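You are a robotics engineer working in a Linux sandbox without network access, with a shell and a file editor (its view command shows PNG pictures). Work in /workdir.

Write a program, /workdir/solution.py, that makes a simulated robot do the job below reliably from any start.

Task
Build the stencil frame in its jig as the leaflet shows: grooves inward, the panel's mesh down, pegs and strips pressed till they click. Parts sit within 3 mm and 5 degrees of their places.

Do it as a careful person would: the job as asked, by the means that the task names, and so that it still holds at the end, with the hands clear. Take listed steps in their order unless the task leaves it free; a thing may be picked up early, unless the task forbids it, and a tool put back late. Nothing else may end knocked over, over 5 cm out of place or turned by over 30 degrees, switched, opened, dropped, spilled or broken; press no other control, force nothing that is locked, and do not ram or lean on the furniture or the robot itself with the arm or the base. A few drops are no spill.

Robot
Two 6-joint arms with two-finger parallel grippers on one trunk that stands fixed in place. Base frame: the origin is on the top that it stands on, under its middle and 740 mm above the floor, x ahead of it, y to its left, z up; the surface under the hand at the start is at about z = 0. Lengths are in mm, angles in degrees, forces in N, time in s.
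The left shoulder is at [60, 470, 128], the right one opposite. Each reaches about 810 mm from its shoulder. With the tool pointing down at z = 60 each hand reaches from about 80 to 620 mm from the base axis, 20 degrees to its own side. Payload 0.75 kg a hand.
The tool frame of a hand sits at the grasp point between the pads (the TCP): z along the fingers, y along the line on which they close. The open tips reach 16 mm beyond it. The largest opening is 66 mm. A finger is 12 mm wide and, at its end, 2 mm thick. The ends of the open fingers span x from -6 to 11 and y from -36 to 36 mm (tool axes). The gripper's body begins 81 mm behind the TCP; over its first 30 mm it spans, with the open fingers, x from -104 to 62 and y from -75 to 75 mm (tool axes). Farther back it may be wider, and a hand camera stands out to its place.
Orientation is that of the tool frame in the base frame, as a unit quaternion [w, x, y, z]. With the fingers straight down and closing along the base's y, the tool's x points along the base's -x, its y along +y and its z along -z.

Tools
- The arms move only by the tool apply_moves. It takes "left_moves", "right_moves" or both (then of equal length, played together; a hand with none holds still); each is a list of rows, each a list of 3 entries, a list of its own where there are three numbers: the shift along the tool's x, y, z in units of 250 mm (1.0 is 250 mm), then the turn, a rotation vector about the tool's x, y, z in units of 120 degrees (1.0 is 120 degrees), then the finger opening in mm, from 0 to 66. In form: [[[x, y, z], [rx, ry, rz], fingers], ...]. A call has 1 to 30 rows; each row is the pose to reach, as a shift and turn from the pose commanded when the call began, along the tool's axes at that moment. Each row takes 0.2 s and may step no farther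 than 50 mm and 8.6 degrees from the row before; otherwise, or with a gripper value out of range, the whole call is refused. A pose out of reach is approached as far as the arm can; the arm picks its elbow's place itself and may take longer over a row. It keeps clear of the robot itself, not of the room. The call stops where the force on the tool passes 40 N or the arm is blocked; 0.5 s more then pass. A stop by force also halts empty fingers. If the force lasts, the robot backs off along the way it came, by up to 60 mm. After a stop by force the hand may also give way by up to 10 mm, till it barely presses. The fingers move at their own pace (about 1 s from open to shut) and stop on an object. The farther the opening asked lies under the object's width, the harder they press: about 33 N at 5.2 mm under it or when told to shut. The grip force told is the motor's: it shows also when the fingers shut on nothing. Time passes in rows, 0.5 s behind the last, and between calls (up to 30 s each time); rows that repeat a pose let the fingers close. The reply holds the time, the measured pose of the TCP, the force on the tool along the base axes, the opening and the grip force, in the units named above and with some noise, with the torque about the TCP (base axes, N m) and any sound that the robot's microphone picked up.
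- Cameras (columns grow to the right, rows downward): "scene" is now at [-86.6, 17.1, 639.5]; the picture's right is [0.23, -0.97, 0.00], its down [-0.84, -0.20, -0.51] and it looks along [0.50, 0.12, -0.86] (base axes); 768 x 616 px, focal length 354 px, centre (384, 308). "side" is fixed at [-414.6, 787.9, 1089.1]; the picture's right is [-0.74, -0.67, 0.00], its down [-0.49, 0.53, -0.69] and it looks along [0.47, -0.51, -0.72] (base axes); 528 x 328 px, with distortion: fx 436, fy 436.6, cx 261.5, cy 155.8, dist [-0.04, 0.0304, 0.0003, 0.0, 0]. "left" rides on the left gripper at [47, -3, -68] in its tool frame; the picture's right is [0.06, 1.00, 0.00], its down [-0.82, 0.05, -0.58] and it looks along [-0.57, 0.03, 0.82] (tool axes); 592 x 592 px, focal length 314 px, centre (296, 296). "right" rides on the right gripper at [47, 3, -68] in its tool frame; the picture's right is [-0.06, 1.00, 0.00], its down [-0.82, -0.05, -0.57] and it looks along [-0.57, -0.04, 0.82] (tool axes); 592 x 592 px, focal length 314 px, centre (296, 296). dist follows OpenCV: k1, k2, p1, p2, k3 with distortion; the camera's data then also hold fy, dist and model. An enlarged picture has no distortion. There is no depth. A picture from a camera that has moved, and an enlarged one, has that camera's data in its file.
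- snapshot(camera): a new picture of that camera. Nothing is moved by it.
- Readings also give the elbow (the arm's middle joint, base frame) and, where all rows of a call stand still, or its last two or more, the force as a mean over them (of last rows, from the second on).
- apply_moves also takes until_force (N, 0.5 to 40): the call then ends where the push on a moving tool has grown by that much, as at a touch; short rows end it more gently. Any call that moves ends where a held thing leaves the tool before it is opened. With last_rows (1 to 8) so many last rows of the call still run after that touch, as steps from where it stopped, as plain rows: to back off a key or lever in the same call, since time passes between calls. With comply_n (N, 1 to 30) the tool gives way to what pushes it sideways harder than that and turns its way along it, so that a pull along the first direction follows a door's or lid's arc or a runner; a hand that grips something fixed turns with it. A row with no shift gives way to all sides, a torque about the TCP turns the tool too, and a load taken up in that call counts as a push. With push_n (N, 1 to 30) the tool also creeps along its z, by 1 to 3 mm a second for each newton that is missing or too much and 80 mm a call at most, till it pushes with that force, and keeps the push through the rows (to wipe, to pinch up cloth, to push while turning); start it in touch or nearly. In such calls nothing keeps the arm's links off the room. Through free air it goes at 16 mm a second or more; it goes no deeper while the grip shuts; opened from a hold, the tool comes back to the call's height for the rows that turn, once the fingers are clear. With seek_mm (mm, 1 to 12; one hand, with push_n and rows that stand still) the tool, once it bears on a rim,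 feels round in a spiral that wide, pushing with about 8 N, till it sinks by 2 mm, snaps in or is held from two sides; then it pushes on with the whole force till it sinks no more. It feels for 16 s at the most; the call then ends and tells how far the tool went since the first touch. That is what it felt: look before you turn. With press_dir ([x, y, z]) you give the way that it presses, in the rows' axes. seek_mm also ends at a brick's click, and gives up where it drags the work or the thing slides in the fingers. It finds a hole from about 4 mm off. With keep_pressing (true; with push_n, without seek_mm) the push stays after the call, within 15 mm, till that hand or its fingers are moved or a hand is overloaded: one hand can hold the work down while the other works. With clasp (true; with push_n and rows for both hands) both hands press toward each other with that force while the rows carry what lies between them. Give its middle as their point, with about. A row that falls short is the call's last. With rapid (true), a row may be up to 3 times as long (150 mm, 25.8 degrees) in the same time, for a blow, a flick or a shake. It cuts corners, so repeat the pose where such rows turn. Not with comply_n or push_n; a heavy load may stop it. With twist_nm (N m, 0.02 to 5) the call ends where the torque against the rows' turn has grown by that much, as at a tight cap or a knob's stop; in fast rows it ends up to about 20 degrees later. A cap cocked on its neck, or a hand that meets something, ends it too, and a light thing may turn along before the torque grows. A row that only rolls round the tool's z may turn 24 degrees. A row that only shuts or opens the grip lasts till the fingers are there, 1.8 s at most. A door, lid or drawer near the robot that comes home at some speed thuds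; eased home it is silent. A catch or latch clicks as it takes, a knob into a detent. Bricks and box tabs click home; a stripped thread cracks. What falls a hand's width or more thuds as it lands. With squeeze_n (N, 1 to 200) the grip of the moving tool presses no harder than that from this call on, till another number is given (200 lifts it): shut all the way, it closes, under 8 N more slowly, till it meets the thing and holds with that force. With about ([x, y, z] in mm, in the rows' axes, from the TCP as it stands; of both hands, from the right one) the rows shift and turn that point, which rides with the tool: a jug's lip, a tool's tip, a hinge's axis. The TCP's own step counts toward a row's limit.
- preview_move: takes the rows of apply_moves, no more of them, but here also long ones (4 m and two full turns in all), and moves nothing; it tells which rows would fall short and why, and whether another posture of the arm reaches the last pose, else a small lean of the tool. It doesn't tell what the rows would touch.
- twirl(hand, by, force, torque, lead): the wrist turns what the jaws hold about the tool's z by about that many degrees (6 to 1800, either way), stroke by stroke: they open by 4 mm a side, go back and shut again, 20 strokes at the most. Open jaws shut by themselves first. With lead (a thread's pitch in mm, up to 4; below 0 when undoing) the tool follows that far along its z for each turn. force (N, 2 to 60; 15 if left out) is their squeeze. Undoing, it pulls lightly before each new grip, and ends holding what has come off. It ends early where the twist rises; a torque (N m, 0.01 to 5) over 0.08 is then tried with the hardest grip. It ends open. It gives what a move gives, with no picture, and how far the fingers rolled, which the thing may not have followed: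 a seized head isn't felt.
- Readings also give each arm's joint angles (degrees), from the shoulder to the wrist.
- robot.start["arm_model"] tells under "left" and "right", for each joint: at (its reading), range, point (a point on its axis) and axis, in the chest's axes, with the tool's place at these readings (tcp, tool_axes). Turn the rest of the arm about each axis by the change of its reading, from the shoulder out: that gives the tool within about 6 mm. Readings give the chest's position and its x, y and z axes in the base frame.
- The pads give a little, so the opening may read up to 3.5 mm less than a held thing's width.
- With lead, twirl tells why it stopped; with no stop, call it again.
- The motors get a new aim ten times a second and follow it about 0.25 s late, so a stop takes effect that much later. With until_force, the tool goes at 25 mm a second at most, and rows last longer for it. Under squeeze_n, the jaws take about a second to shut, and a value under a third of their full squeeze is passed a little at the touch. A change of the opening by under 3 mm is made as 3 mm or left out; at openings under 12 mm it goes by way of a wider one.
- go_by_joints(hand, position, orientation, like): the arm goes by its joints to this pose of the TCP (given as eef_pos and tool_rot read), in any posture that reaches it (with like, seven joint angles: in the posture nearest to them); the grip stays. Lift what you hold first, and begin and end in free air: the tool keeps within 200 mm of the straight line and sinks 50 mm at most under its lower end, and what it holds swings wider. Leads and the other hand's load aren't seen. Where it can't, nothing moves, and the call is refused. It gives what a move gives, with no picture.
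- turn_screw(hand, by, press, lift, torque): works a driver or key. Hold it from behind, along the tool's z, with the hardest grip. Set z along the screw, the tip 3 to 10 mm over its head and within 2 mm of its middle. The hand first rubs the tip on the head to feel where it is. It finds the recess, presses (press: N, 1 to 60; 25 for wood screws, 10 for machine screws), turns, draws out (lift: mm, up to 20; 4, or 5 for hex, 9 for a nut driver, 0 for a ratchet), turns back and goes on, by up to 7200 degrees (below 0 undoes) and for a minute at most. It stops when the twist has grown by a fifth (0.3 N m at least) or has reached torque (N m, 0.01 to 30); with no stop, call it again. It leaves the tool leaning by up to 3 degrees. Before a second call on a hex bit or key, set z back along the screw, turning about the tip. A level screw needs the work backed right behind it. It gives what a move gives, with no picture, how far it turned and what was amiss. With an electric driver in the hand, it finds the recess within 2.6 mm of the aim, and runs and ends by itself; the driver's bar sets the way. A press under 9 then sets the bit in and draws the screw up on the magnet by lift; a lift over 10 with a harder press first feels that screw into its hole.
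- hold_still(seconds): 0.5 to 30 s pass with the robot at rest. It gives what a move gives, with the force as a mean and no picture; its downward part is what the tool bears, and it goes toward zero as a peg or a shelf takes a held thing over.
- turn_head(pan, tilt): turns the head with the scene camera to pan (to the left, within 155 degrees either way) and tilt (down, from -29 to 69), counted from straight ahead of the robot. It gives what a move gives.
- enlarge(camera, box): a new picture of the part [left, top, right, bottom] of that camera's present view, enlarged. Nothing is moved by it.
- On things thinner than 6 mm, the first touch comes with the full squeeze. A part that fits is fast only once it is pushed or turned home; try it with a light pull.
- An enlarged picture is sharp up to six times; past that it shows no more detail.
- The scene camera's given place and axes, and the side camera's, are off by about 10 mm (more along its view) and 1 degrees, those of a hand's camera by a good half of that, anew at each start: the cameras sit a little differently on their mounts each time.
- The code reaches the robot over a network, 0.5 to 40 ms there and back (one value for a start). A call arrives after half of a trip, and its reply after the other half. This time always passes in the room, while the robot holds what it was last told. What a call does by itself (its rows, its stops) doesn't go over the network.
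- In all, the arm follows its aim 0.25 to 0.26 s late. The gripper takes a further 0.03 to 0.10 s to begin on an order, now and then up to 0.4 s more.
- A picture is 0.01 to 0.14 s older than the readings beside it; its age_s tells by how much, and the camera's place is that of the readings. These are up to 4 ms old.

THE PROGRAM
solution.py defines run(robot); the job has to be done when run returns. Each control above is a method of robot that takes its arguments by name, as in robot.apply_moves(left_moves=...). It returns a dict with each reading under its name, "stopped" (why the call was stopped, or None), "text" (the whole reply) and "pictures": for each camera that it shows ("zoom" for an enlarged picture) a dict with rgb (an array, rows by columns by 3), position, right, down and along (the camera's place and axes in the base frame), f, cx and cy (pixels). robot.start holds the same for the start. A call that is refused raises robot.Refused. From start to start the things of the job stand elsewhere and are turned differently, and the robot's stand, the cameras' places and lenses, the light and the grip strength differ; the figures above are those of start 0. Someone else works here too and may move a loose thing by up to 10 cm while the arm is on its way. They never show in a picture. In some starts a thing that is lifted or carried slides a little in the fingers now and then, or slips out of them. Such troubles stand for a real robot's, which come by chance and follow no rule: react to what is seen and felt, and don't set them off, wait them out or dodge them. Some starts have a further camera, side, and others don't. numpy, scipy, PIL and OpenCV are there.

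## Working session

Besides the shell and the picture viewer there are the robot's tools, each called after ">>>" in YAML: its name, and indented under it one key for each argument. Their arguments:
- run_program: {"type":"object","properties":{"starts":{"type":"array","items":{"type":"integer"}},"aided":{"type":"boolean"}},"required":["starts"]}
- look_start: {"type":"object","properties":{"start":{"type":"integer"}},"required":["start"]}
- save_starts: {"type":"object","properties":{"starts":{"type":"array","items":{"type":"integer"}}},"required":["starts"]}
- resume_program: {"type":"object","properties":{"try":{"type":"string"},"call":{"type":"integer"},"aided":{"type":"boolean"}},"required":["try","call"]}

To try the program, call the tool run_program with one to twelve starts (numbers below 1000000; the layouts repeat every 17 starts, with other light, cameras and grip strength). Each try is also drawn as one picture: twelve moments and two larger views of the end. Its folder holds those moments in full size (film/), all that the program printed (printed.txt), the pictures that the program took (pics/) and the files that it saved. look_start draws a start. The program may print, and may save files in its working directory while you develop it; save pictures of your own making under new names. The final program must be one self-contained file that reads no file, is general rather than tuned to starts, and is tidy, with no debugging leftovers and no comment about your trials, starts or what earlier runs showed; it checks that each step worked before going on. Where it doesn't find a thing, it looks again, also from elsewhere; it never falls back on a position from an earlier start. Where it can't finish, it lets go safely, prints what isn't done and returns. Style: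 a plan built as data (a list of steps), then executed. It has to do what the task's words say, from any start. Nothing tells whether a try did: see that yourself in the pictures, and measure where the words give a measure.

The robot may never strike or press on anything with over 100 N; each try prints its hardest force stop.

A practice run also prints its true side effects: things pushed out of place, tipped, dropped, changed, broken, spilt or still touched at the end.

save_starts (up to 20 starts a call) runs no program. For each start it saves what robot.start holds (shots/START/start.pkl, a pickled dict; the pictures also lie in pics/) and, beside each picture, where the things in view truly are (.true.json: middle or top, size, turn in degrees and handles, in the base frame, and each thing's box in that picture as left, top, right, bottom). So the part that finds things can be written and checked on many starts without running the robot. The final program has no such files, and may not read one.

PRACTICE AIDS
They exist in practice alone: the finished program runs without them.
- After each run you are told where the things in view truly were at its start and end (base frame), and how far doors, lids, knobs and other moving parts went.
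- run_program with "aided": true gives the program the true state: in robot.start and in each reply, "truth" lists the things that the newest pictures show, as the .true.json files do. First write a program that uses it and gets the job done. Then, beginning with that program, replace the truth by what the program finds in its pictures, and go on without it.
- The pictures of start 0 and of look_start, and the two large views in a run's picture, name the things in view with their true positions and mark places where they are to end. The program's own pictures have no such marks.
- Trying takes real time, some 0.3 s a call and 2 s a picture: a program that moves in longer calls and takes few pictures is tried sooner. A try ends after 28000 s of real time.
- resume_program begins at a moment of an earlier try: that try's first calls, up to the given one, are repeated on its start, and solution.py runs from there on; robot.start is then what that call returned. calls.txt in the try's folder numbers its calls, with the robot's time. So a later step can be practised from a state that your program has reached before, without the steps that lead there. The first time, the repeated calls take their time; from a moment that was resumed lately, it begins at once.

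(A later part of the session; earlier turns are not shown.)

>>> run_program:
  starts: [185,186,187,188,189,190,191,192]

```text
start 185: the program ran to its end; ended at 2669 s after 1620 calls; force stops 0; side effects: none; picture: runs/040_start185/film.png
truly, at the start (base frame, mm): long frame bar middle [174.0, 241.0, 16.0], turned -71.0 degrees; short frame bar middle [448.0, -415.0, 19.0], turned -90.0 degrees; long frame bar middle [299.0, 180.0, 19.0], turned -90.0 degrees; short frame bar middle [510.0, -415.0, 19.0], turned -90.0 degrees; stencil panel middle [487.0, 229.0, 19.0], turned 47.0 degrees; corner peg middle [142.0, -291.0, 9.0], turned 134.0 degrees; corner peg middle [551.0, -399.0, 9.0], turned 4.0 degrees; corner peg middle [374.0, -415.0, 18.0], turned -86.0 degrees; corner peg middle [267.0, -523.0, 18.0], turned -178.0 degrees; locking strip middle [295.0, -355.0, 21.0], turned -90.0 degrees; locking strip middle [373.0, -558.0, 18.0], turned -155.0 degrees; locking strip middle [576.0, -459.0, 9.0], turned -2.0 degrees; locking strip middle [248.0, -595.0, 8.0], turned -78.0 degrees; locking strip middle [376.0, -320.0, 20.0], turned 62.0 degrees; locking strip middle [368.0, -476.0, 17.0], turned 87.0 degrees; frame parts board middle [370.0, -120.0, 12.0], turned -90.0 degrees
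truly, at the end (base frame, mm): long frame bar middle [453.0, -120.0, 33.0], turned 90.0 degrees; short frame bar middle [370.0, -234.0, 33.0], turned 0.0 degrees; long frame bar middle [287.0, -121.0, 33.0], turned -90.0 degrees; short frame bar middle [369.0, -8.0, 33.0], turned -180.0 degrees; stencil panel middle [195.0, 94.0, 27.0], turned 156.0 degrees; corner peg middle [454.0, -233.0, 40.0], turned -91.0 degrees; corner peg middle [287.0, -234.0, 41.0], turned 18.0 degrees; corner peg middle [286.0, -8.0, 40.0], turned 161.0 degrees; corner peg middle [452.0, -7.0, 40.0], turned -16.0 degrees; locking strip middle [295.0, -355.0, 21.0], turned -90.0 degrees; locking strip middle [373.0, -558.0, 18.0], turned -155.0 degrees; locking strip middle [576.0, -459.0, 9.0], turned -2.0 degrees; locking strip middle [248.0, -595.0, 8.0], turned -78.0 degrees; locking strip middle [375.0, -320.0, 20.0], turned 63.0 degrees; locking strip middle [368.0, -476.0, 17.0], turned 87.0 degrees
seat panel 1: the panel has slipped in the fingers
seat panel 1: a panel is nowhere to be seen
seat panel 1: a panel is nowhere to be seen
seat panel 1: a panel is nowhere to be seen
seat panel 1: a panel is nowhere to be seen
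seat panel 1: a panel is nowhere to be seen
seat panel 1: a panel is nowhere to be seen
seat panel 1: a panel is nowhere to be seen
seat panel 1: a panel is nowhere to be seen
seat panel 1: a panel is nowhere to be seen
seat panel 1: a panel is nowhere to be seen
seat panel 1: a panel is nowhere to be seen
seat panel 1: a panel is nowhere to be seen
seat panel 1: a panel is nowhere to be seen
Not done: seat panel 1; seat strip 1; press strip 1 till it clicks; seat strip 2; press strip 2 till it clicks; seat strip 3; press strip 3 till it clicks; seat strip 4; press strip 4 till it clicks; seat strip 5; press strip 5 till it clicks; seat strip 6; press strip 6 till it clicks; clear the hands and look the frame over; centre the frame in the jig

start 186: the program ran to its end; ended at 1249 s after 761 calls; force stops 0; side effects: none; picture: runs/040_start186/film.png
truly, at the start (base frame, mm): long frame bar middle [141.0, 209.0, 16.0], turned -24.0 degrees; short frame bar middle [448.0, -415.0, 19.0], turned -90.0 degrees; long frame bar middle [299.0, 180.0, 19.0], turned -90.0 degrees; short frame bar middle [516.0, -462.0, 19.0], turned -86.0 degrees; stencil panel middle [468.0, 251.0, 19.0], turned 30.0 degrees; corner peg middle [211.0, -296.0, 18.0], turned -13.0 degrees; corner peg middle [368.0, -472.0, 18.0], turned 175.0 degrees; corner peg middle [187.0, -338.0, 9.0], turned -84.0 degrees; corner peg middle [277.0, -454.0, 18.0], turned 175.0 degrees; locking strip middle [295.0, -355.0, 21.0], turned -90.0 degrees; locking strip middle [308.0, -520.0, 17.0], turned -3.0 degrees; locking strip middle [307.0, -591.0, 8.0], turned 36.0 degrees; locking strip middle [426.0, -558.0, 18.0], turned 152.0 degrees; locking strip middle [357.0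, -413.0, 21.0], turned -151.0 degrees; locking strip middle [594.0, -398.0, 9.0], turned 81.0 degrees; frame parts board middle [370.0, -120.0, 12.0], turned -90.0 degrees
truly, at the end (base frame, mm): long frame bar middle [287.0, -119.0, 33.0], turned -90.0 degrees; short frame bar middle [369.0, -232.0, 33.0], turned 0.0 degrees; long frame bar middle [452.0, -119.0, 33.0], turned 90.0 degrees; short frame bar middle [370.0, -7.0, 33.0], turned -180.0 degrees; stencil panel middle [370.0, -120.0, 33.0], turned 90.0 degrees; corner peg middle [287.0, -7.0, 40.0], turned 80.0 degrees; corner peg middle [286.0, -232.0, 41.0], turned -67.0 degrees; corner peg middle [452.0, -6.0, 41.0], turned -127.0 degrees; corner peg middle [452.0, -232.0, 40.0], turned 99.0 degrees; locking strip middle [447.0, -164.0, 44.0], turned -90.0 degrees; locking strip middle [292.0, -74.0, 44.0], turned 90.0 degrees; locking strip middle [370.0, -12.0, 44.0], turned -179.0 degrees; locking strip middle [292.0, -164.0, 44.0], turned 90.0 degrees; locking strip middle [369.0, -227.0, 44.0], turned 180.0 degrees; locking strip middle [447.0, -74.0, 44.0], turned 90.0 degrees
The frame is built.

start 187: the program ran to its end; ended at 1391 s after 808 calls; force stops 0; side effects: none; picture: runs/040_start187/film.png
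truly, at the start (base frame, mm): long frame bar middle [233.0, 467.0, 19.0], turned 97.0 degrees; short frame bar middle [448.0, -215.0, 19.0], turned -90.0 degrees; long frame bar middle [299.0, 380.0, 19.0], turned -90.0 degrees; short frame bar middle [510.0, -215.0, 19.0], turned -90.0 degrees; stencil panel middle [501.0, 436.0, 19.0], turned -39.0 degrees; corner peg middle [153.0, -102.0, 9.0], turned 139.0 degrees; corner peg middle [142.0, -178.0, 9.0], turned -147.0 degrees; corner peg middle [243.0, -349.0, 18.0], turned 122.0 degrees; corner peg middle [295.0, -289.0, 25.0], turned -106.0 degrees; locking strip middle [295.0, -155.0, 21.0], turned -90.0 degrees; locking strip middle [348.0, -357.0, 18.0], turned 144.0 degrees; locking strip middle [342.0, -155.0, 21.0], turned -90.0 degrees; locking strip middle [593.0, -218.0, 9.0], turned -170.0 degrees; locking strip middle [166.0, -326.0, 9.0], turned 2.0 degrees; locking strip middle [389.0, -275.0, 21.0], turned -90.0 degrees; frame jig middle [370.0, 80.0, 21.0], turned -90.0 degrees
truly, at the end (base frame, mm): long frame bar middle [453.0, 79.0, 33.0], turned 90.0 degrees; short frame bar middle [370.0, -33.0, 33.0], turned 0.0 degrees; long frame bar middle [287.0, 80.0, 33.0], turned -90.0 degrees; short frame bar middle [370.0, 193.0, 33.0], turned 180.0 degrees; stencil panel middle [370.0, 80.0, 33.0], turned 90.0 degrees; corner peg middle [453.0, 192.0, 41.0], turned 94.0 degrees; corner peg middle [287.0, 193.0, 40.0], turned 101.0 degrees; corner peg middle [287.0, -33.0, 40.0], turned -150.0 degrees; corner peg middle [453.0, -34.0, 40.0], turned -71.0 degrees; locking strip middle [292.0, 125.0, 44.0], turned 90.0 degrees; locking strip middle [292.0, 35.0, 44.0], turned 90.0 degrees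; locking strip middle [448.0, 124.0, 44.0], turned 89.0 degrees; locking strip middle [448.0, 34.0, 44.0], turned -90.0 degrees; locking strip middle [370.0, 188.0, 44.0], turned 0.0 degrees; locking strip middle [370.0, -28.0, 44.0], turned 180.0 degrees
seat peg 2: the peg has slipped in the fingers
The frame is built.

start 188: the program ran to its end; ended at 1225 s after 689 calls; force stops 0; side effects: none; picture: runs/040_start188/film.png
truly, at the start (base frame, mm): long frame bar middle [239.0, 458.0, 19.0], turned -85.0 degrees; short frame bar middle [448.0, -215.0, 19.0], turned -90.0 degrees; long frame bar middle [299.0, 380.0, 19.0], turned -90.0 degrees; short frame bar middle [581.0, -223.0, 15.0], turned 22.0 degrees; stencil panel middle [518.0, 430.0, 19.0], turned 80.0 degrees; corner peg middle [269.0, -129.0, 18.0], turned -43.0 degrees; corner peg middle [192.0, -283.0, 9.0], turned 162.0 degrees; corner peg middle [363.0, -300.0, 18.0], turned -23.0 degrees; corner peg middle [166.0, -363.0, 9.0], turned -22.0 degrees; locking strip middle [134.0, -151.0, 9.0], turned -11.0 degrees; locking strip middle [295.0, -275.0, 21.0], turned -90.0 degrees; locking strip middle [365.0, -125.0, 18.0], turned -86.0 degrees; locking strip middle [305.0, -390.0, 8.0], turned 124.0 degrees; locking strip middle [392.0, -370.0, 15.0], turned 46.0 degrees; locking strip middle [168.0, -251.0, 9.0], turned -89.0 degrees; frame jig middle [370.0, 80.0, 21.0], turned -90.0 degrees
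truly, at the end (base frame, mm): long frame bar middle [453.0, 79.0, 33.0], turned 90.0 degrees; short frame bar middle [370.0, -34.0, 33.0], turned 0.0 degrees; long frame bar middle [287.0, 80.0, 33.0], turned -90.0 degrees; short frame bar middle [370.0, 193.0, 33.0], turned 180.0 degrees; stencil panel middle [370.0, 79.0, 33.0], turned 90.0 degrees; corner peg middle [286.0, -33.0, 40.0], turned -112.0 degrees; corner peg middle [287.0, 193.0, 40.0], turned -170.0 degrees; corner peg middle [452.0, 192.0, 41.0], turned 97.0 degrees; corner peg middle [453.0, -34.0, 40.0], turned -33.0 degrees; locking strip middle [292.0, 125.0, 44.0], turned 89.0 degrees; locking strip middle [370.0, -29.0, 44.0], turned -180.0 degrees; locking strip middle [448.0, 34.0, 44.0], turned 90.0 degrees; locking strip middle [370.0, 188.0, 44.0], turned 180.0 degrees; locking strip middle [448.0, 124.0, 44.0], turned 90.0 degrees; locking strip middle [292.0, 35.0, 44.0], turned -90.0 degrees
The frame is built.

start 189: the program ran to its end; ended at 1196 s after 697 calls; force stops 0; side effects: none; picture: runs/040_start189/film.png
truly, at the start (base frame, mm): long frame bar middle [235.0, 380.0, 19.0], turned -90.0 degrees; short frame bar middle [448.0, -215.0, 19.0], turned -90.0 degrees; long frame bar middle [299.0, 380.0, 19.0], turned -90.0 degrees; short frame bar middle [598.0, -252.0, 10.0], turned -123.0 degrees; stencil panel middle [440.0, 380.0, 19.0], turned -90.0 degrees; corner peg middle [210.0, -134.0, 18.0], turned -85.0 degrees; corner peg middle [205.0, -340.0, 18.0], turned 59.0 degrees; corner peg middle [393.0, -100.0, 18.0], turned -49.0 degrees; corner peg middle [262.0, -234.0, 18.0], turned -77.0 degrees; locking strip middle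 [159.0, -167.0, 9.0], turned -62.0 degrees; locking strip middle [293.0, -391.0, 9.0], turned 7.0 degrees; locking strip middle [342.0, -155.0, 21.0], turned -90.0 degrees; locking strip middle [367.0, -228.0, 17.0], turned 7.0 degrees; locking strip middle [170.0, -252.0, 9.0], turned 130.0 degrees; locking strip middle [432.0, -396.0, 9.0], turned 12.0 degrees; frame jig middle [370.0, 80.0, 21.0], turned -90.0 degrees
truly, at the end (base frame, mm): long frame bar middle [451.0, 80.0, 33.0], turned 90.0 degrees; short frame bar middle [369.0, -33.0, 33.0], turned 0.0 degrees; long frame bar middle [286.0, 81.0, 33.0], turned -90.0 degrees; short frame bar middle [368.0, 194.0, 33.0], turned 180.0 degrees; stencil panel middle [369.0, 81.0, 33.0], turned -90.0 degrees; corner peg middle [286.0, -32.0, 40.0], turned -145.0 degrees; corner peg middle [451.0, -33.0, 40.0], turned -98.0 degrees; corner peg middle [452.0, 193.0, 40.0], turned 103.0 degrees; corner peg middle [286.0, 194.0, 40.0], turned 97.0 degrees; locking strip middle [369.0, -28.0, 44.0], turned 0.0 degrees; locking strip middle [368.0, 189.0, 44.0], turned 0.0 degrees; locking strip middle [291.0, 126.0, 44.0], turned 90.0 degrees; locking strip middle [446.0, 35.0, 44.0], turned -90.0 degrees; locking strip middle [291.0, 36.0, 44.0], turned 90.0 degrees; locking strip middle [447.0, 125.0, 44.0], turned 89.0 degrees
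The frame is built.

start 190: the program ran to its end; ended at 1174 s after 691 calls; force stops 0; side effects: none; picture: runs/040_start190/film.png
truly, at the start (base frame, mm): long frame bar middle [135.0, 291.0, 16.0], turned -160.0 degrees; short frame bar middle [448.0, -265.0, 19.0], turned -90.0 degrees; long frame bar middle [299.0, 330.0, 19.0], turned -90.0 degrees; short frame bar middle [510.0, -265.0, 19.0], turned -90.0 degrees; stencil panel middle [476.0, 333.0, 19.0], turned -3.0 degrees; corner peg middle [202.0, -110.0, 12.0], turned -167.0 degrees; corner peg middle [469.0, -398.0, 18.0], turned 150.0 degrees; corner peg middle [271.0, -450.0, 9.0], turned -92.0 degrees; corner peg middle [237.0, -427.0, 15.0], turned -13.0 degrees; locking strip middle [295.0, -205.0, 21.0], turned -90.0 degrees; locking strip middle [341.0, -442.0, 8.0], turned 133.0 degrees; locking strip middle [158.0, -235.0, 9.0], turned 25.0 degrees; locking strip middle [342.0, -325.0, 21.0], turned -90.0 degrees; locking strip middle [576.0, -248.0, 9.0], turned 91.0 degrees; locking strip middle [158.0, -358.0, 9.0], turned 9.0 degrees; frame jig middle [370.0, 30.0, 21.0], turned -90.0 degrees
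truly, at the end (base frame, mm): long frame bar middle [452.0, 31.0, 33.0], turned 90.0 degrees; short frame bar middle [368.0, 144.0, 33.0], turned -180.0 degrees; long frame bar middle [286.0, 30.0, 33.0], turned -90.0 degrees; short frame bar middle [369.0, -83.0, 33.0], turned 0.0 degrees; stencil panel middle [369.0, 31.0, 33.0], turned 90.0 degrees; corner peg middle [286.0, -83.0, 40.0], turned -168.0 degrees; corner peg middle [451.0, 144.0, 40.0], turned 89.0 degrees; corner peg middle [452.0, -82.0, 40.0], turned -76.0 degrees; corner peg middle [286.0, 143.0, 41.0], turned 70.0 degrees; locking strip middle [369.0, -78.0, 44.0], turned 0.0 degrees; locking strip middle [368.0, 139.0, 44.0], turned 180.0 degrees; locking strip middle [447.0, -14.0, 44.0], turned 90.0 degrees; locking strip middle [291.0, -15.0, 44.0], turned 90.0 degrees; locking strip middle [291.0, 75.0, 44.0], turned 90.0 degrees; locking strip middle [446.0, 76.0, 44.0], turned -90.0 degrees
The frame is built.

start 191: the program ran to its end; ended at 1338 s after 802 calls; force stops 1, the hardest at 40 N; side effects: none; picture: runs/040_start191/film.png
truly, at the start (base frame, mm): long frame bar middle [230.0, 356.0, 19.0], turned -91.0 degrees; short frame bar middle [448.0, -265.0, 19.0], turned -90.0 degrees; long frame bar middle [299.0, 330.0, 19.0], turned -90.0 degrees; short frame bar middle [585.0, -229.0, 15.0], turned 12.0 degrees; stencil panel middle [495.0, 328.0, 19.0], turned 178.0 degrees; corner peg middle [159.0, -152.0, 9.0], turned -86.0 degrees; corner peg middle [236.0, -427.0, 9.0], turned -11.0 degrees; corner peg middle [195.0, -228.0, 15.0], turned 71.0 degrees; corner peg middle [164.0, -325.0, 15.0], turned -129.0 degrees; locking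 strip middle [295.0, -205.0, 21.0], turned -90.0 degrees; locking strip middle [313.0, -385.0, 17.0], turned -95.0 degrees; locking strip middle [523.0, -355.0, 18.0], turned -28.0 degrees; locking strip middle [182.0, -398.0, 9.0], turned 124.0 degrees; locking strip middle [389.0, -205.0, 21.0], turned -90.0 degrees; locking strip middle [313.0, -297.0, 21.0], turned -56.0 degrees
truly, at the end (base frame, mm): long frame bar middle [453.0, 31.0, 33.0], turned 90.0 degrees; short frame bar middle [370.0, -83.0, 33.0], turned 0.0 degrees; long frame bar middle [287.0, 30.0, 33.0], turned -90.0 degrees; short frame bar middle [371.0, 144.0, 33.0], turned -180.0 degrees; stencil panel middle [370.0, 31.0, 33.0], turned -90.0 degrees; corner peg middle [453.0, 144.0, 41.0], turned 91.0 degrees; corner peg middle [453.0, -82.0, 40.0], turned -56.0 degrees; corner peg middle [287.0, 143.0, 40.0], turned -70.0 degrees; corner peg middle [286.0, -83.0, 40.0], turned -171.0 degrees; locking strip middle [370.0, -78.0, 44.0], turned 0.0 degrees; locking strip middle [448.0, 76.0, 44.0], turned -90.0 degrees; locking strip middle [448.0, -14.0, 44.0], turned -91.0 degrees; locking strip middle [371.0, 139.0, 44.0], turned 0.0 degrees; locking strip middle [292.0, -15.0, 44.0], turned 90.0 degrees; locking strip middle [292.0, 75.0, 44.0], turned -90.0 degrees
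The frame is built.

start 192: the program ran to its end; ended at 1261 s after 755 calls; force stops 0; side effects: none; picture: runs/040_start192/film.png
truly, at the start (base frame, mm): long frame bar middle [213.0, 467.0, 19.0], turned -88.0 degrees; short frame bar middle [448.0, -115.0, 19.0], turned -90.0 degrees; long frame bar middle [299.0, 480.0, 19.0], turned -90.0 degrees; short frame bar middle [561.0, -187.0, 10.0], turned -90.0 degrees; stencil panel middle [492.0, 511.0, 19.0], turned 161.0 degrees; corner peg middle [164.0, 13.0, 9.0], turned 167.0 degrees; corner peg middle [382.0, -235.0, 18.0], turned -40.0 degrees; corner peg middle [395.0, -115.0, 18.0], turned 83.0 degrees; corner peg middle [160.0, -237.0, 8.0], turned 64.0 degrees; locking strip middle [295.0, -55.0, 21.0], turned -90.0 degrees; locking strip middle [168.0, -102.0, 9.0], turned -31.0 degrees; locking strip middle [342.0, -55.0, 21.0], turned -90.0 degrees; locking strip middle [342.0, -175.0, 21.0], turned -90.0 degrees; locking strip middle [389.0, -55.0, 21.0], turned -90.0 degrees; locking strip middle [281.0, -249.0, 18.0], turned -133.0 degrees; frame jig middle [370.0, 180.0, 21.0], turned -90.0 degrees
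truly, at the end (base frame, mm): long frame bar middle [287.0, 180.0, 33.0], turned -90.0 degrees; short frame bar middle [370.0, 67.0, 33.0], turned 0.0 degrees; long frame bar middle [454.0, 181.0, 33.0], turned 90.0 degrees; short frame bar middle [370.0, 294.0, 33.0], turned -180.0 degrees; stencil panel middle [372.0, 179.0, 33.0], turned 90.0 degrees; corner peg middle [454.0, 294.0, 41.0], turned 89.0 degrees; corner peg middle [453.0, 68.0, 40.0], turned -81.0 degrees; corner peg middle [287.0, 294.0, 40.0], turned 84.0 degrees; corner peg middle [287.0, 67.0, 40.0], turned -141.0 degrees; locking strip middle [292.0, 225.0, 44.0], turned -90.0 degrees; locking strip middle [448.0, 136.0, 44.0], turned -90.0 degrees; locking strip middle [370.0, 72.0, 44.0], turned 0.0 degrees; locking strip middle [370.0, 289.0, 44.0], turned -180.0 degrees; locking strip middle [449.0, 226.0, 44.0], turned 90.0 degrees; locking strip middle [292.0, 136.0, 44.0], turned -90.0 degrees
seat strip 1: the strip has slipped in the fingers
The frame is built.
```

View /workdir/runs/040_start185/film.png

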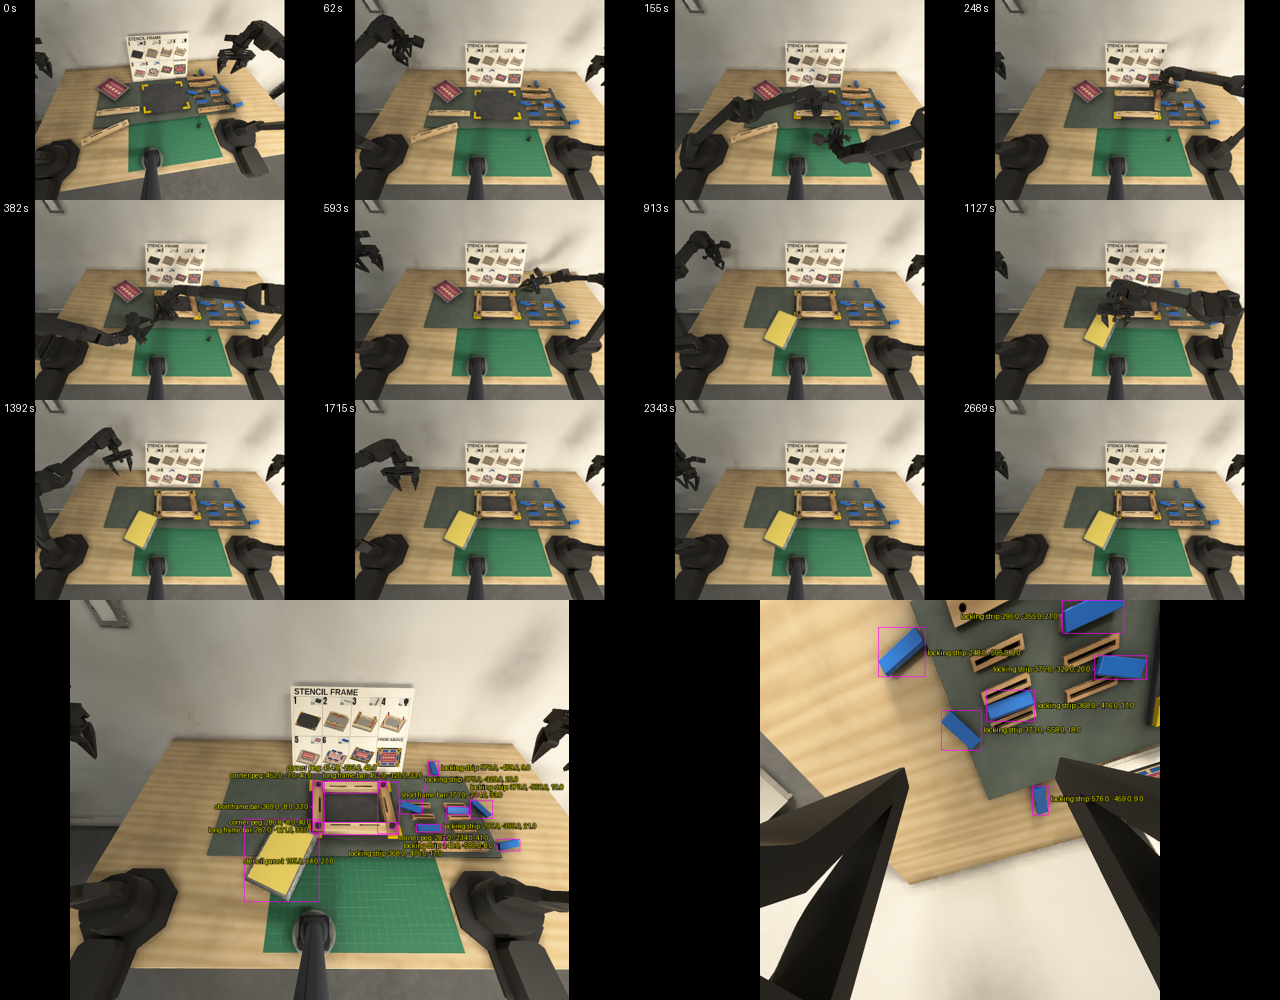

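```bash
cd /workdir; grep -n "left the tool" runs/040_start185/calls.txt | cut -c1-250 | head; wc -l runs/040_start185/calls.txt; ls runs/040_start185 ; ls runs/040_start185/pics | wc -l; cat src/i_find.py
```

```text
1620 runs/040_start185/calls.txt
calls.txt
film
film.png
pics
printed.txt
solution.py
1370
# ---------------------------------------------------------------- finding the parts

KIT = {'long bar': 2, 'short bar': 2, 'peg': 4, 'panel': 1, 'strip': 6}
RESTING = {'long bar': [rot_x(a) for a in (0, 90, 180, 270)],       # the ways in which a part can lie
           'short bar': [rot_x(a) for a in (0, 90, 180, 270)],
           'panel': [np.eye(3)],
           'strip': [rot_x(a) for a in (0, 40, -40, 90, -90, 180)],
           'peg': [rot_y(a) for a in (92, 73, 106, 0, 180)]}
SURE = {'long bar': 0.5, 'short bar': 0.5, 'panel': 0.4, 'strip': 0.3, 'peg': 0.25}     # least score of a true find
SMALL = ('peg', 'strip')
BARS = ('long bar', 'short bar')
ORDER = list(KIT)
MADE_BY = {'long bar': (), 'short bar': ('long bar',), 'peg': ('short bar',), 'panel': BARS, 'strip': BARS}     # what makes its place


class Part:
    """A part of the kit, and how well it was seen."""

    def __init__(self, kind, at, score=0.0, edges=0):
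        self.kind, self.shape, self.pose = kind, SHAPES[kind], at
        self.score, self.edges = score, edges
        self.place = None       # the number of its place in the frame, once it is in it
        self.home = False       # whether it has clicked
        self.tries = 0          # how often it was seated or pressed in vain

    @property
    def body(self):
        return self.shape, self.pose

    def overlaps(self, other):
        skin = self.shape.skin(5)
        if self.kind in SMALL and other.kind not in SMALL:      # the stem may stick in a bar
            skin = skin[skin[:, 2] > 4]
        inside = other.shape.distance(carry(inverse(other.pose) @ self.pose, skin)) < 1
        return inside.mean() > 0.3 or norm(self.pose[:3, 3] - other.pose[:3, 3]) < 9

    def touches(self, other, margin):
        return any(a.shape.distance(carry(inverse(a.pose) @ b.pose, b.shape.skin(5))).min() < margin
                   for a, b in ((self, other), (other, self)))


def off_place(shape, at, place):
    """How far a shape's corners are at the most from those at a place: sideways and above them."""
    steps = carry(at, shape.box) - carry(place, shape.box)
    return norm(steps[:, :2], axis=1).max(), steps[:, 2].max()


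def around(point, bodies, reach):
    return [(shape, at) for shape, at in bodies if shape.distance(carry(inverse(at), [point]))[0] < reach]


def fit_pose(shape, guess, views, bodies, reach, sigma=(10, 10, 10, 8, 8, 15), ground=None):
    """The pose of a shape that fits the views best, and its traces. With a ground, it is brought to rest on that."""
    near = around(guess[:3, 3], bodies, shape.radius + 40)
    backs = [inverse(view.camera) for view in views]
    hiding = [[(s, back @ at, 0.5) for s, at in near] + view.hiding for view, back in zip(views, backs)]
    way = unit(guess[:3, 3] - views[-1].camera[:3, 3])

    def fitted(start, span, slack):
        x, _, traces = solve(lambda x: [(v, shape, b @ nudged(start, x), h) for v, b, h in zip(views, backs, hiding)],
                             sigma, span, prior=lambda x: np.array([x[:3] @ way / slack]))
        return nudged(start, x), traces

    if ground is None:
        return fitted(guess, reach, math.inf)
    at, traces = fitted(ground.dropped(shape, guess, way, 22 if shape.radius < 50 else 45), reach, 2.0)
    landed = ground.dropped(shape, at, way, 15)
    return fitted(landed, 1.0, 1.0) if norm(landed - at) > 0.8 else (at, traces)


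class Patch:
    """The evidence for a small part in a window of a view, less what other things explain or may hide."""

    def __init__(self, view, kind, point, radius, bodies):
        self.view, self.shape = view, SHAPES[kind]
        middle, half = view.pixels(point), radius * view.f / norm(point - view.camera[:3, 3]) * 1.3
        self.low, self.size = (middle - half).astype(int), np.array([int(2 * half)] * 2)
        move = np.c_[np.eye(2), -self.low]
        self.map = cv2.warpAffine(view.evidence(self.shape.colour), move, tuple(self.size.tolist()), flags=cv2.INTER_NEAREST)
        for shape, at in around(point, bodies, radius + 40) + [(s, view.camera @ seen) for s, seen, _ in view.hiding]:
            alike = outline_mask(view, shape.looking_like(self.shape.colour), at, self.low, self.size)
            self.map[cv2.dilate(alike.astype(np.uint8), disc(5)) > 0] = 0
            self.map[outline_mask(view, shape.solids, at, self.low, self.size) & (self.map < 0)] *= 0.3

    def agreement(self, at):
        """From 0 to 1, how well the part's outline at a pose agrees with the evidence."""
        own = outline_mask(self.view, self.shape.solids, at, self.low, self.size)
        ring = cv2.dilate(own.astype(np.uint8), np.ones((self.size[0] // 12 | 1,) * 2, np.uint8)) > own
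        wrong = np.maximum(-self.map[own], 0).sum() + np.maximum(self.map[ring], 0).sum()
        right = np.maximum(self.map[own], 0).sum()
        return (right + 10) / (right + wrong + 10)

    def best_place(self, at):
        """The evidence under the outline where it fits best, and the part's pose there."""
        own = outline_mask(self.view, self.shape.solids, at, self.low, self.size).astype(np.uint8)
        x, y, w, h = cv2.boundingRect(own)
        if w * h == 0:
            return 0, at
        _, value, _, corner = cv2.minMaxLoc(cv2.matchTemplate(self.map, np.float32(own[y:y + h, x:x + w]), cv2.TM_CCORR))
        return value, pose(at[:3, :3], self.view.on_level(self.view.pixels(at[:3, 3]) + corner - (x, y), at[2, 3]))


def oddness(kind, at):
    """Degrees from the nearest way in which the part could lie on a level top."""
    if kind == 'peg':
        return min(abs(angle_between(at[2, :3], UP) - angle_between(lie[2], UP)) for lie in RESTING[kind])
    return min(angle_between(at[2, :3], lie[2]) for lie in RESTING[kind])


def rated(kind, guess, views, bodies, reach, ground=None, **how):
    """The part that fits the views best near a guess, with a score from 0 to 1."""
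    at, traces = fit_pose(SHAPES[kind], guess, views, bodies, reach, ground=ground, **how)
    counts = [t.count for t in traces]
    score = support(traces, 0.4) * min(1, sum(counts) / 35)
    if kind in SMALL and sum(counts):
        patches = [Patch(view, kind, at[:3, 3], SHAPES[kind].radius, bodies) for view, n in zip(views, counts) if n]
        score *= np.average([p.agreement(at) for p in patches], weights=[n for n in counts if n])
    return Part(kind, at, score, sum(t.expected for t in traces))


def or_freely(seen, guess, views, bodies, reach, ground):
    """A part as it was fitted on the ground, unless it fits far better off it: it may stick in a hole or lie on another."""
    freely = rated(seen.kind, guess, views, bodies, reach) if seen.score < 0.7 else seen
    better = freely.score > seen.score + 0.12 and ground.grown(-18).clearance(carry(freely.pose, freely.shape.corners)) > -4
    return freely if better else seen


def long_axis(points):
    """Middle, direction in degrees, length and width of the narrowest box round some points on a level."""
    middle, (a, b), angle = cv2.minAreaRect(points[:, :2].astype(np.float32))
    return np.r_[middle, points[0, 2]], angle + (0 if a > b else 90), max(a, b), min(a, b)


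def outline_guesses(view, kind, point, bodies):
    """For each way of lying, the poses near a point at which a small part's outline covers its colour best."""
    shape = SHAPES[kind]
    patch = Patch(view, kind, point, 1.6 * shape.radius, bodies)
    guesses, yaws = [], range(0, 360, 15) if kind == 'peg' else range(0, 180, 6)
    for lie in RESTING[kind]:
        tried = [patch.best_place(pose(rot_z(yaw) @ lie, point)) for yaw in (yaws if kind != 'peg' or abs(lie[2, 2]) < 0.9 else [0])]
        tried.sort(key=lambda t: -t[0])
        if kind == 'strip':
            yaw = math.degrees(math.atan2(tried[0][1][1, 0], tried[0][1][0, 0]))
            yaws = yaw + np.arange(-9, 10, 3)
        guesses += [tried[0]] + [t for t in tried if kind == 'peg' and t[1][:3, 2] @ tried[0][1][:3, 2] < 0.8][:1]
    most = max(value for value, _ in guesses)
    return [at for value, at in guesses if value > max(0.5 * most, 15 * view.scale ** 2)]


def small_guesses(view, kind, free, bodies, ground):
    mask = ((view.evidence(SHAPES[kind].colour) > 0.5) & free).astype(np.uint8)
    mask = cv2.morphologyEx(mask, cv2.MORPH_CLOSE, disc(4 * view.scale))
    for patch in blobs(mask, SHAPES[kind].radius ** 2 / 10 * view.scale ** 2):
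        points = ground.under(view, patch, 9)
        if np.ptp(points, axis=0).max() < 6 * SHAPES[kind].radius and on_table(points.mean(0)) and np.ptp(points, axis=0)[:2].min() > 4:
            yield outline_guesses(view, kind, points.mean(0), bodies)


def with_tilts(view, kind, guesses, ground):
    """Level guesses for a large part, and the same tilted where the ground under them is uneven."""
    out = list(guesses)
    for guess in guesses:
        way, at = unit(guess[:3, 3] - view.camera[:3, 3]), guess
        for _ in range(2):
            at = ground.tipped(SHAPES[kind], ground.dropped(SHAPES[kind], at, way, 45))
        if norm(gap(at, guess)[3:]) > 2:
            out.append(at)
    return out


def panel_guesses(view, kind, free, bodies, ground):
    mask = cv2.morphologyEx(((view.evidence('pink') > 0) & free).astype(np.uint8), cv2.MORPH_CLOSE, disc(4 * view.scale))
    for patch in blobs(mask, 5000 * view.scale ** 2):
        middle, yaw, _, _ = long_axis(ground.under(view, patch[::5], 18))
        yield with_tilts(view, kind, [pose(rot_z(yaw), middle) @ pose(at=(x, y, -8)) for x in (-6, 0, 6) for y in (-6, 0, 6)], ground)


def slot_guesses(view, kind, free, bodies, ground):
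    """Bars that lie with their slots up."""
    red = view.image[..., 0]
    mask = (red < 0.75 * cv2.morphologyEx(red, cv2.MORPH_CLOSE, disc(10 * view.scale))) & (view.evidence('wood') > 0) & free
    for patch in blobs(mask, 120 * view.scale ** 2):
        middle, yaw, length, width = long_axis(ground.under(view, patch, 18))
        if 50 < length < 72 and width < 11:
            yield with_tilts(view, kind, [pose(rot_z(yaw + flip), middle) @ pose(at=(x, -SLOT_Y, -10))
                                          for flip in (0, 180) for x in ((-45, 45) if kind == 'long bar' else (0,))], ground)


def rolled(at):
    """A bar's pose with each of its sides up, and either way round."""
    return [at @ pose(rot_z(flip) @ lie) for flip in (0, 180) for lie in RESTING['long bar']]


def other_lies(part, view, bodies):
    """Other poses in which a part may be lying where it is."""
    if part.kind in SMALL:
        return outline_guesses(view, part.kind, part.pose[:3, 3], bodies)
    return rolled(part.pose) if part.kind in BARS else []


def stick_guesses(view, kind, free, bodies, ground):
    """Bars that lie anyhow: narrow stretches of wood, of which at least one end is the bar's."""
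    wood = cv2.morphologyEx(((view.evidence('wood') > 0) & free).astype(np.uint8), cv2.MORPH_CLOSE, disc(3 * view.scale))
    wood = cv2.morphologyEx(wood, cv2.MORPH_TOPHAT, np.ones((int(60 * view.scale),) * 2, np.uint8))
    for patch in blobs(cv2.morphologyEx(wood, cv2.MORPH_OPEN, disc(6 * view.scale)), 900 * view.scale ** 2):
        middle, yaw, length, width = long_axis(ground.under(view, patch[::3], 12))
        spare = SHAPES[kind].high[0] + 4 - length / 2
        if length > 55 and width < 60 and spare > -20 and on_table(middle):
            shifts = (spare, -spare) if spare > 4 else (0,)
            yield with_tilts(view, kind, [at for x in shifts for at in rolled(pose(rot_z(yaw), middle) @ pose(at=(x, 0, 0)))], ground)


GUESSES = {'long bar': (slot_guesses, stick_guesses), 'short bar': (slot_guesses, stick_guesses),
           'panel': (panel_guesses,), 'strip': (small_guesses,), 'peg': (small_guesses,)}


def on_table(point):
    return abs(point[0]) < 760 and -335 < point[1] < 375


def best_of(kind, guesses, views, bodies, ground, witness=None):
    """The best fit that any of some guesses leads to. Fits that could lie so come first, and those that another view bears out."""
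    def merit(part):
        foot = carry(part.pose, (0, 0, part.shape.low[2] + 3))
        on_tip = kind == 'peg' and part.pose[2, 2] > 0.7 and not around(foot, bodies, 1)
        borne_out = rated(kind, part.pose, [witness], bodies, 1.5, sigma=[1.2] * 3 + [3] * 3).score if witness else 0
        return part.score * part.edges ** 0.3 * (1 - 0.3 * ramp(oddness(kind, part.pose), 4, 20)) * (1 - 0.5 * on_tip) * (1 + 2 * borne_out)

    return max((rated(kind, guess, views, bodies, 2.5 if kind in SMALL else 6, ground) for guess in guesses), key=merit, default=Part(kind, ORIGIN))


def search(view, kinds, known, ground, scenery, credible):
    """The credible parts of some kinds that a view shows besides the known ones."""
    found = []

    def lacking(kind):
        return sum(p.kind == kind for p in known + found) < KIT[kind]

    for way in (0, -1):
        for _ in range(3):
            bodies, before, fits = scenery + [p.body for p in known + found], len(found), []
            for kind in (k for k in kinds if lacking(k) and (way == 0 or len(GUESSES[k]) > 1)):
                taken = [outline_mask(view, shape.looking_like(SHAPES[kind].colour), at, 0, view.size) for shape, at in bodies]
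                free = cv2.erode(np.uint8(~np.any(taken, axis=0)), disc(4 * view.scale)) > 0
                fits += [best_of(kind, guesses, [view], bodies, ground) for guesses in GUESSES[kind][way](view, kind, free, bodies, ground)]
            for part in sorted(fits, key=lambda p: -p.score):
                if credible(part) and lacking(part.kind) and not any(part.overlaps(p) for p in known + found):
                    found.append(part)
            if len(found) == before:
                break
    return found
```

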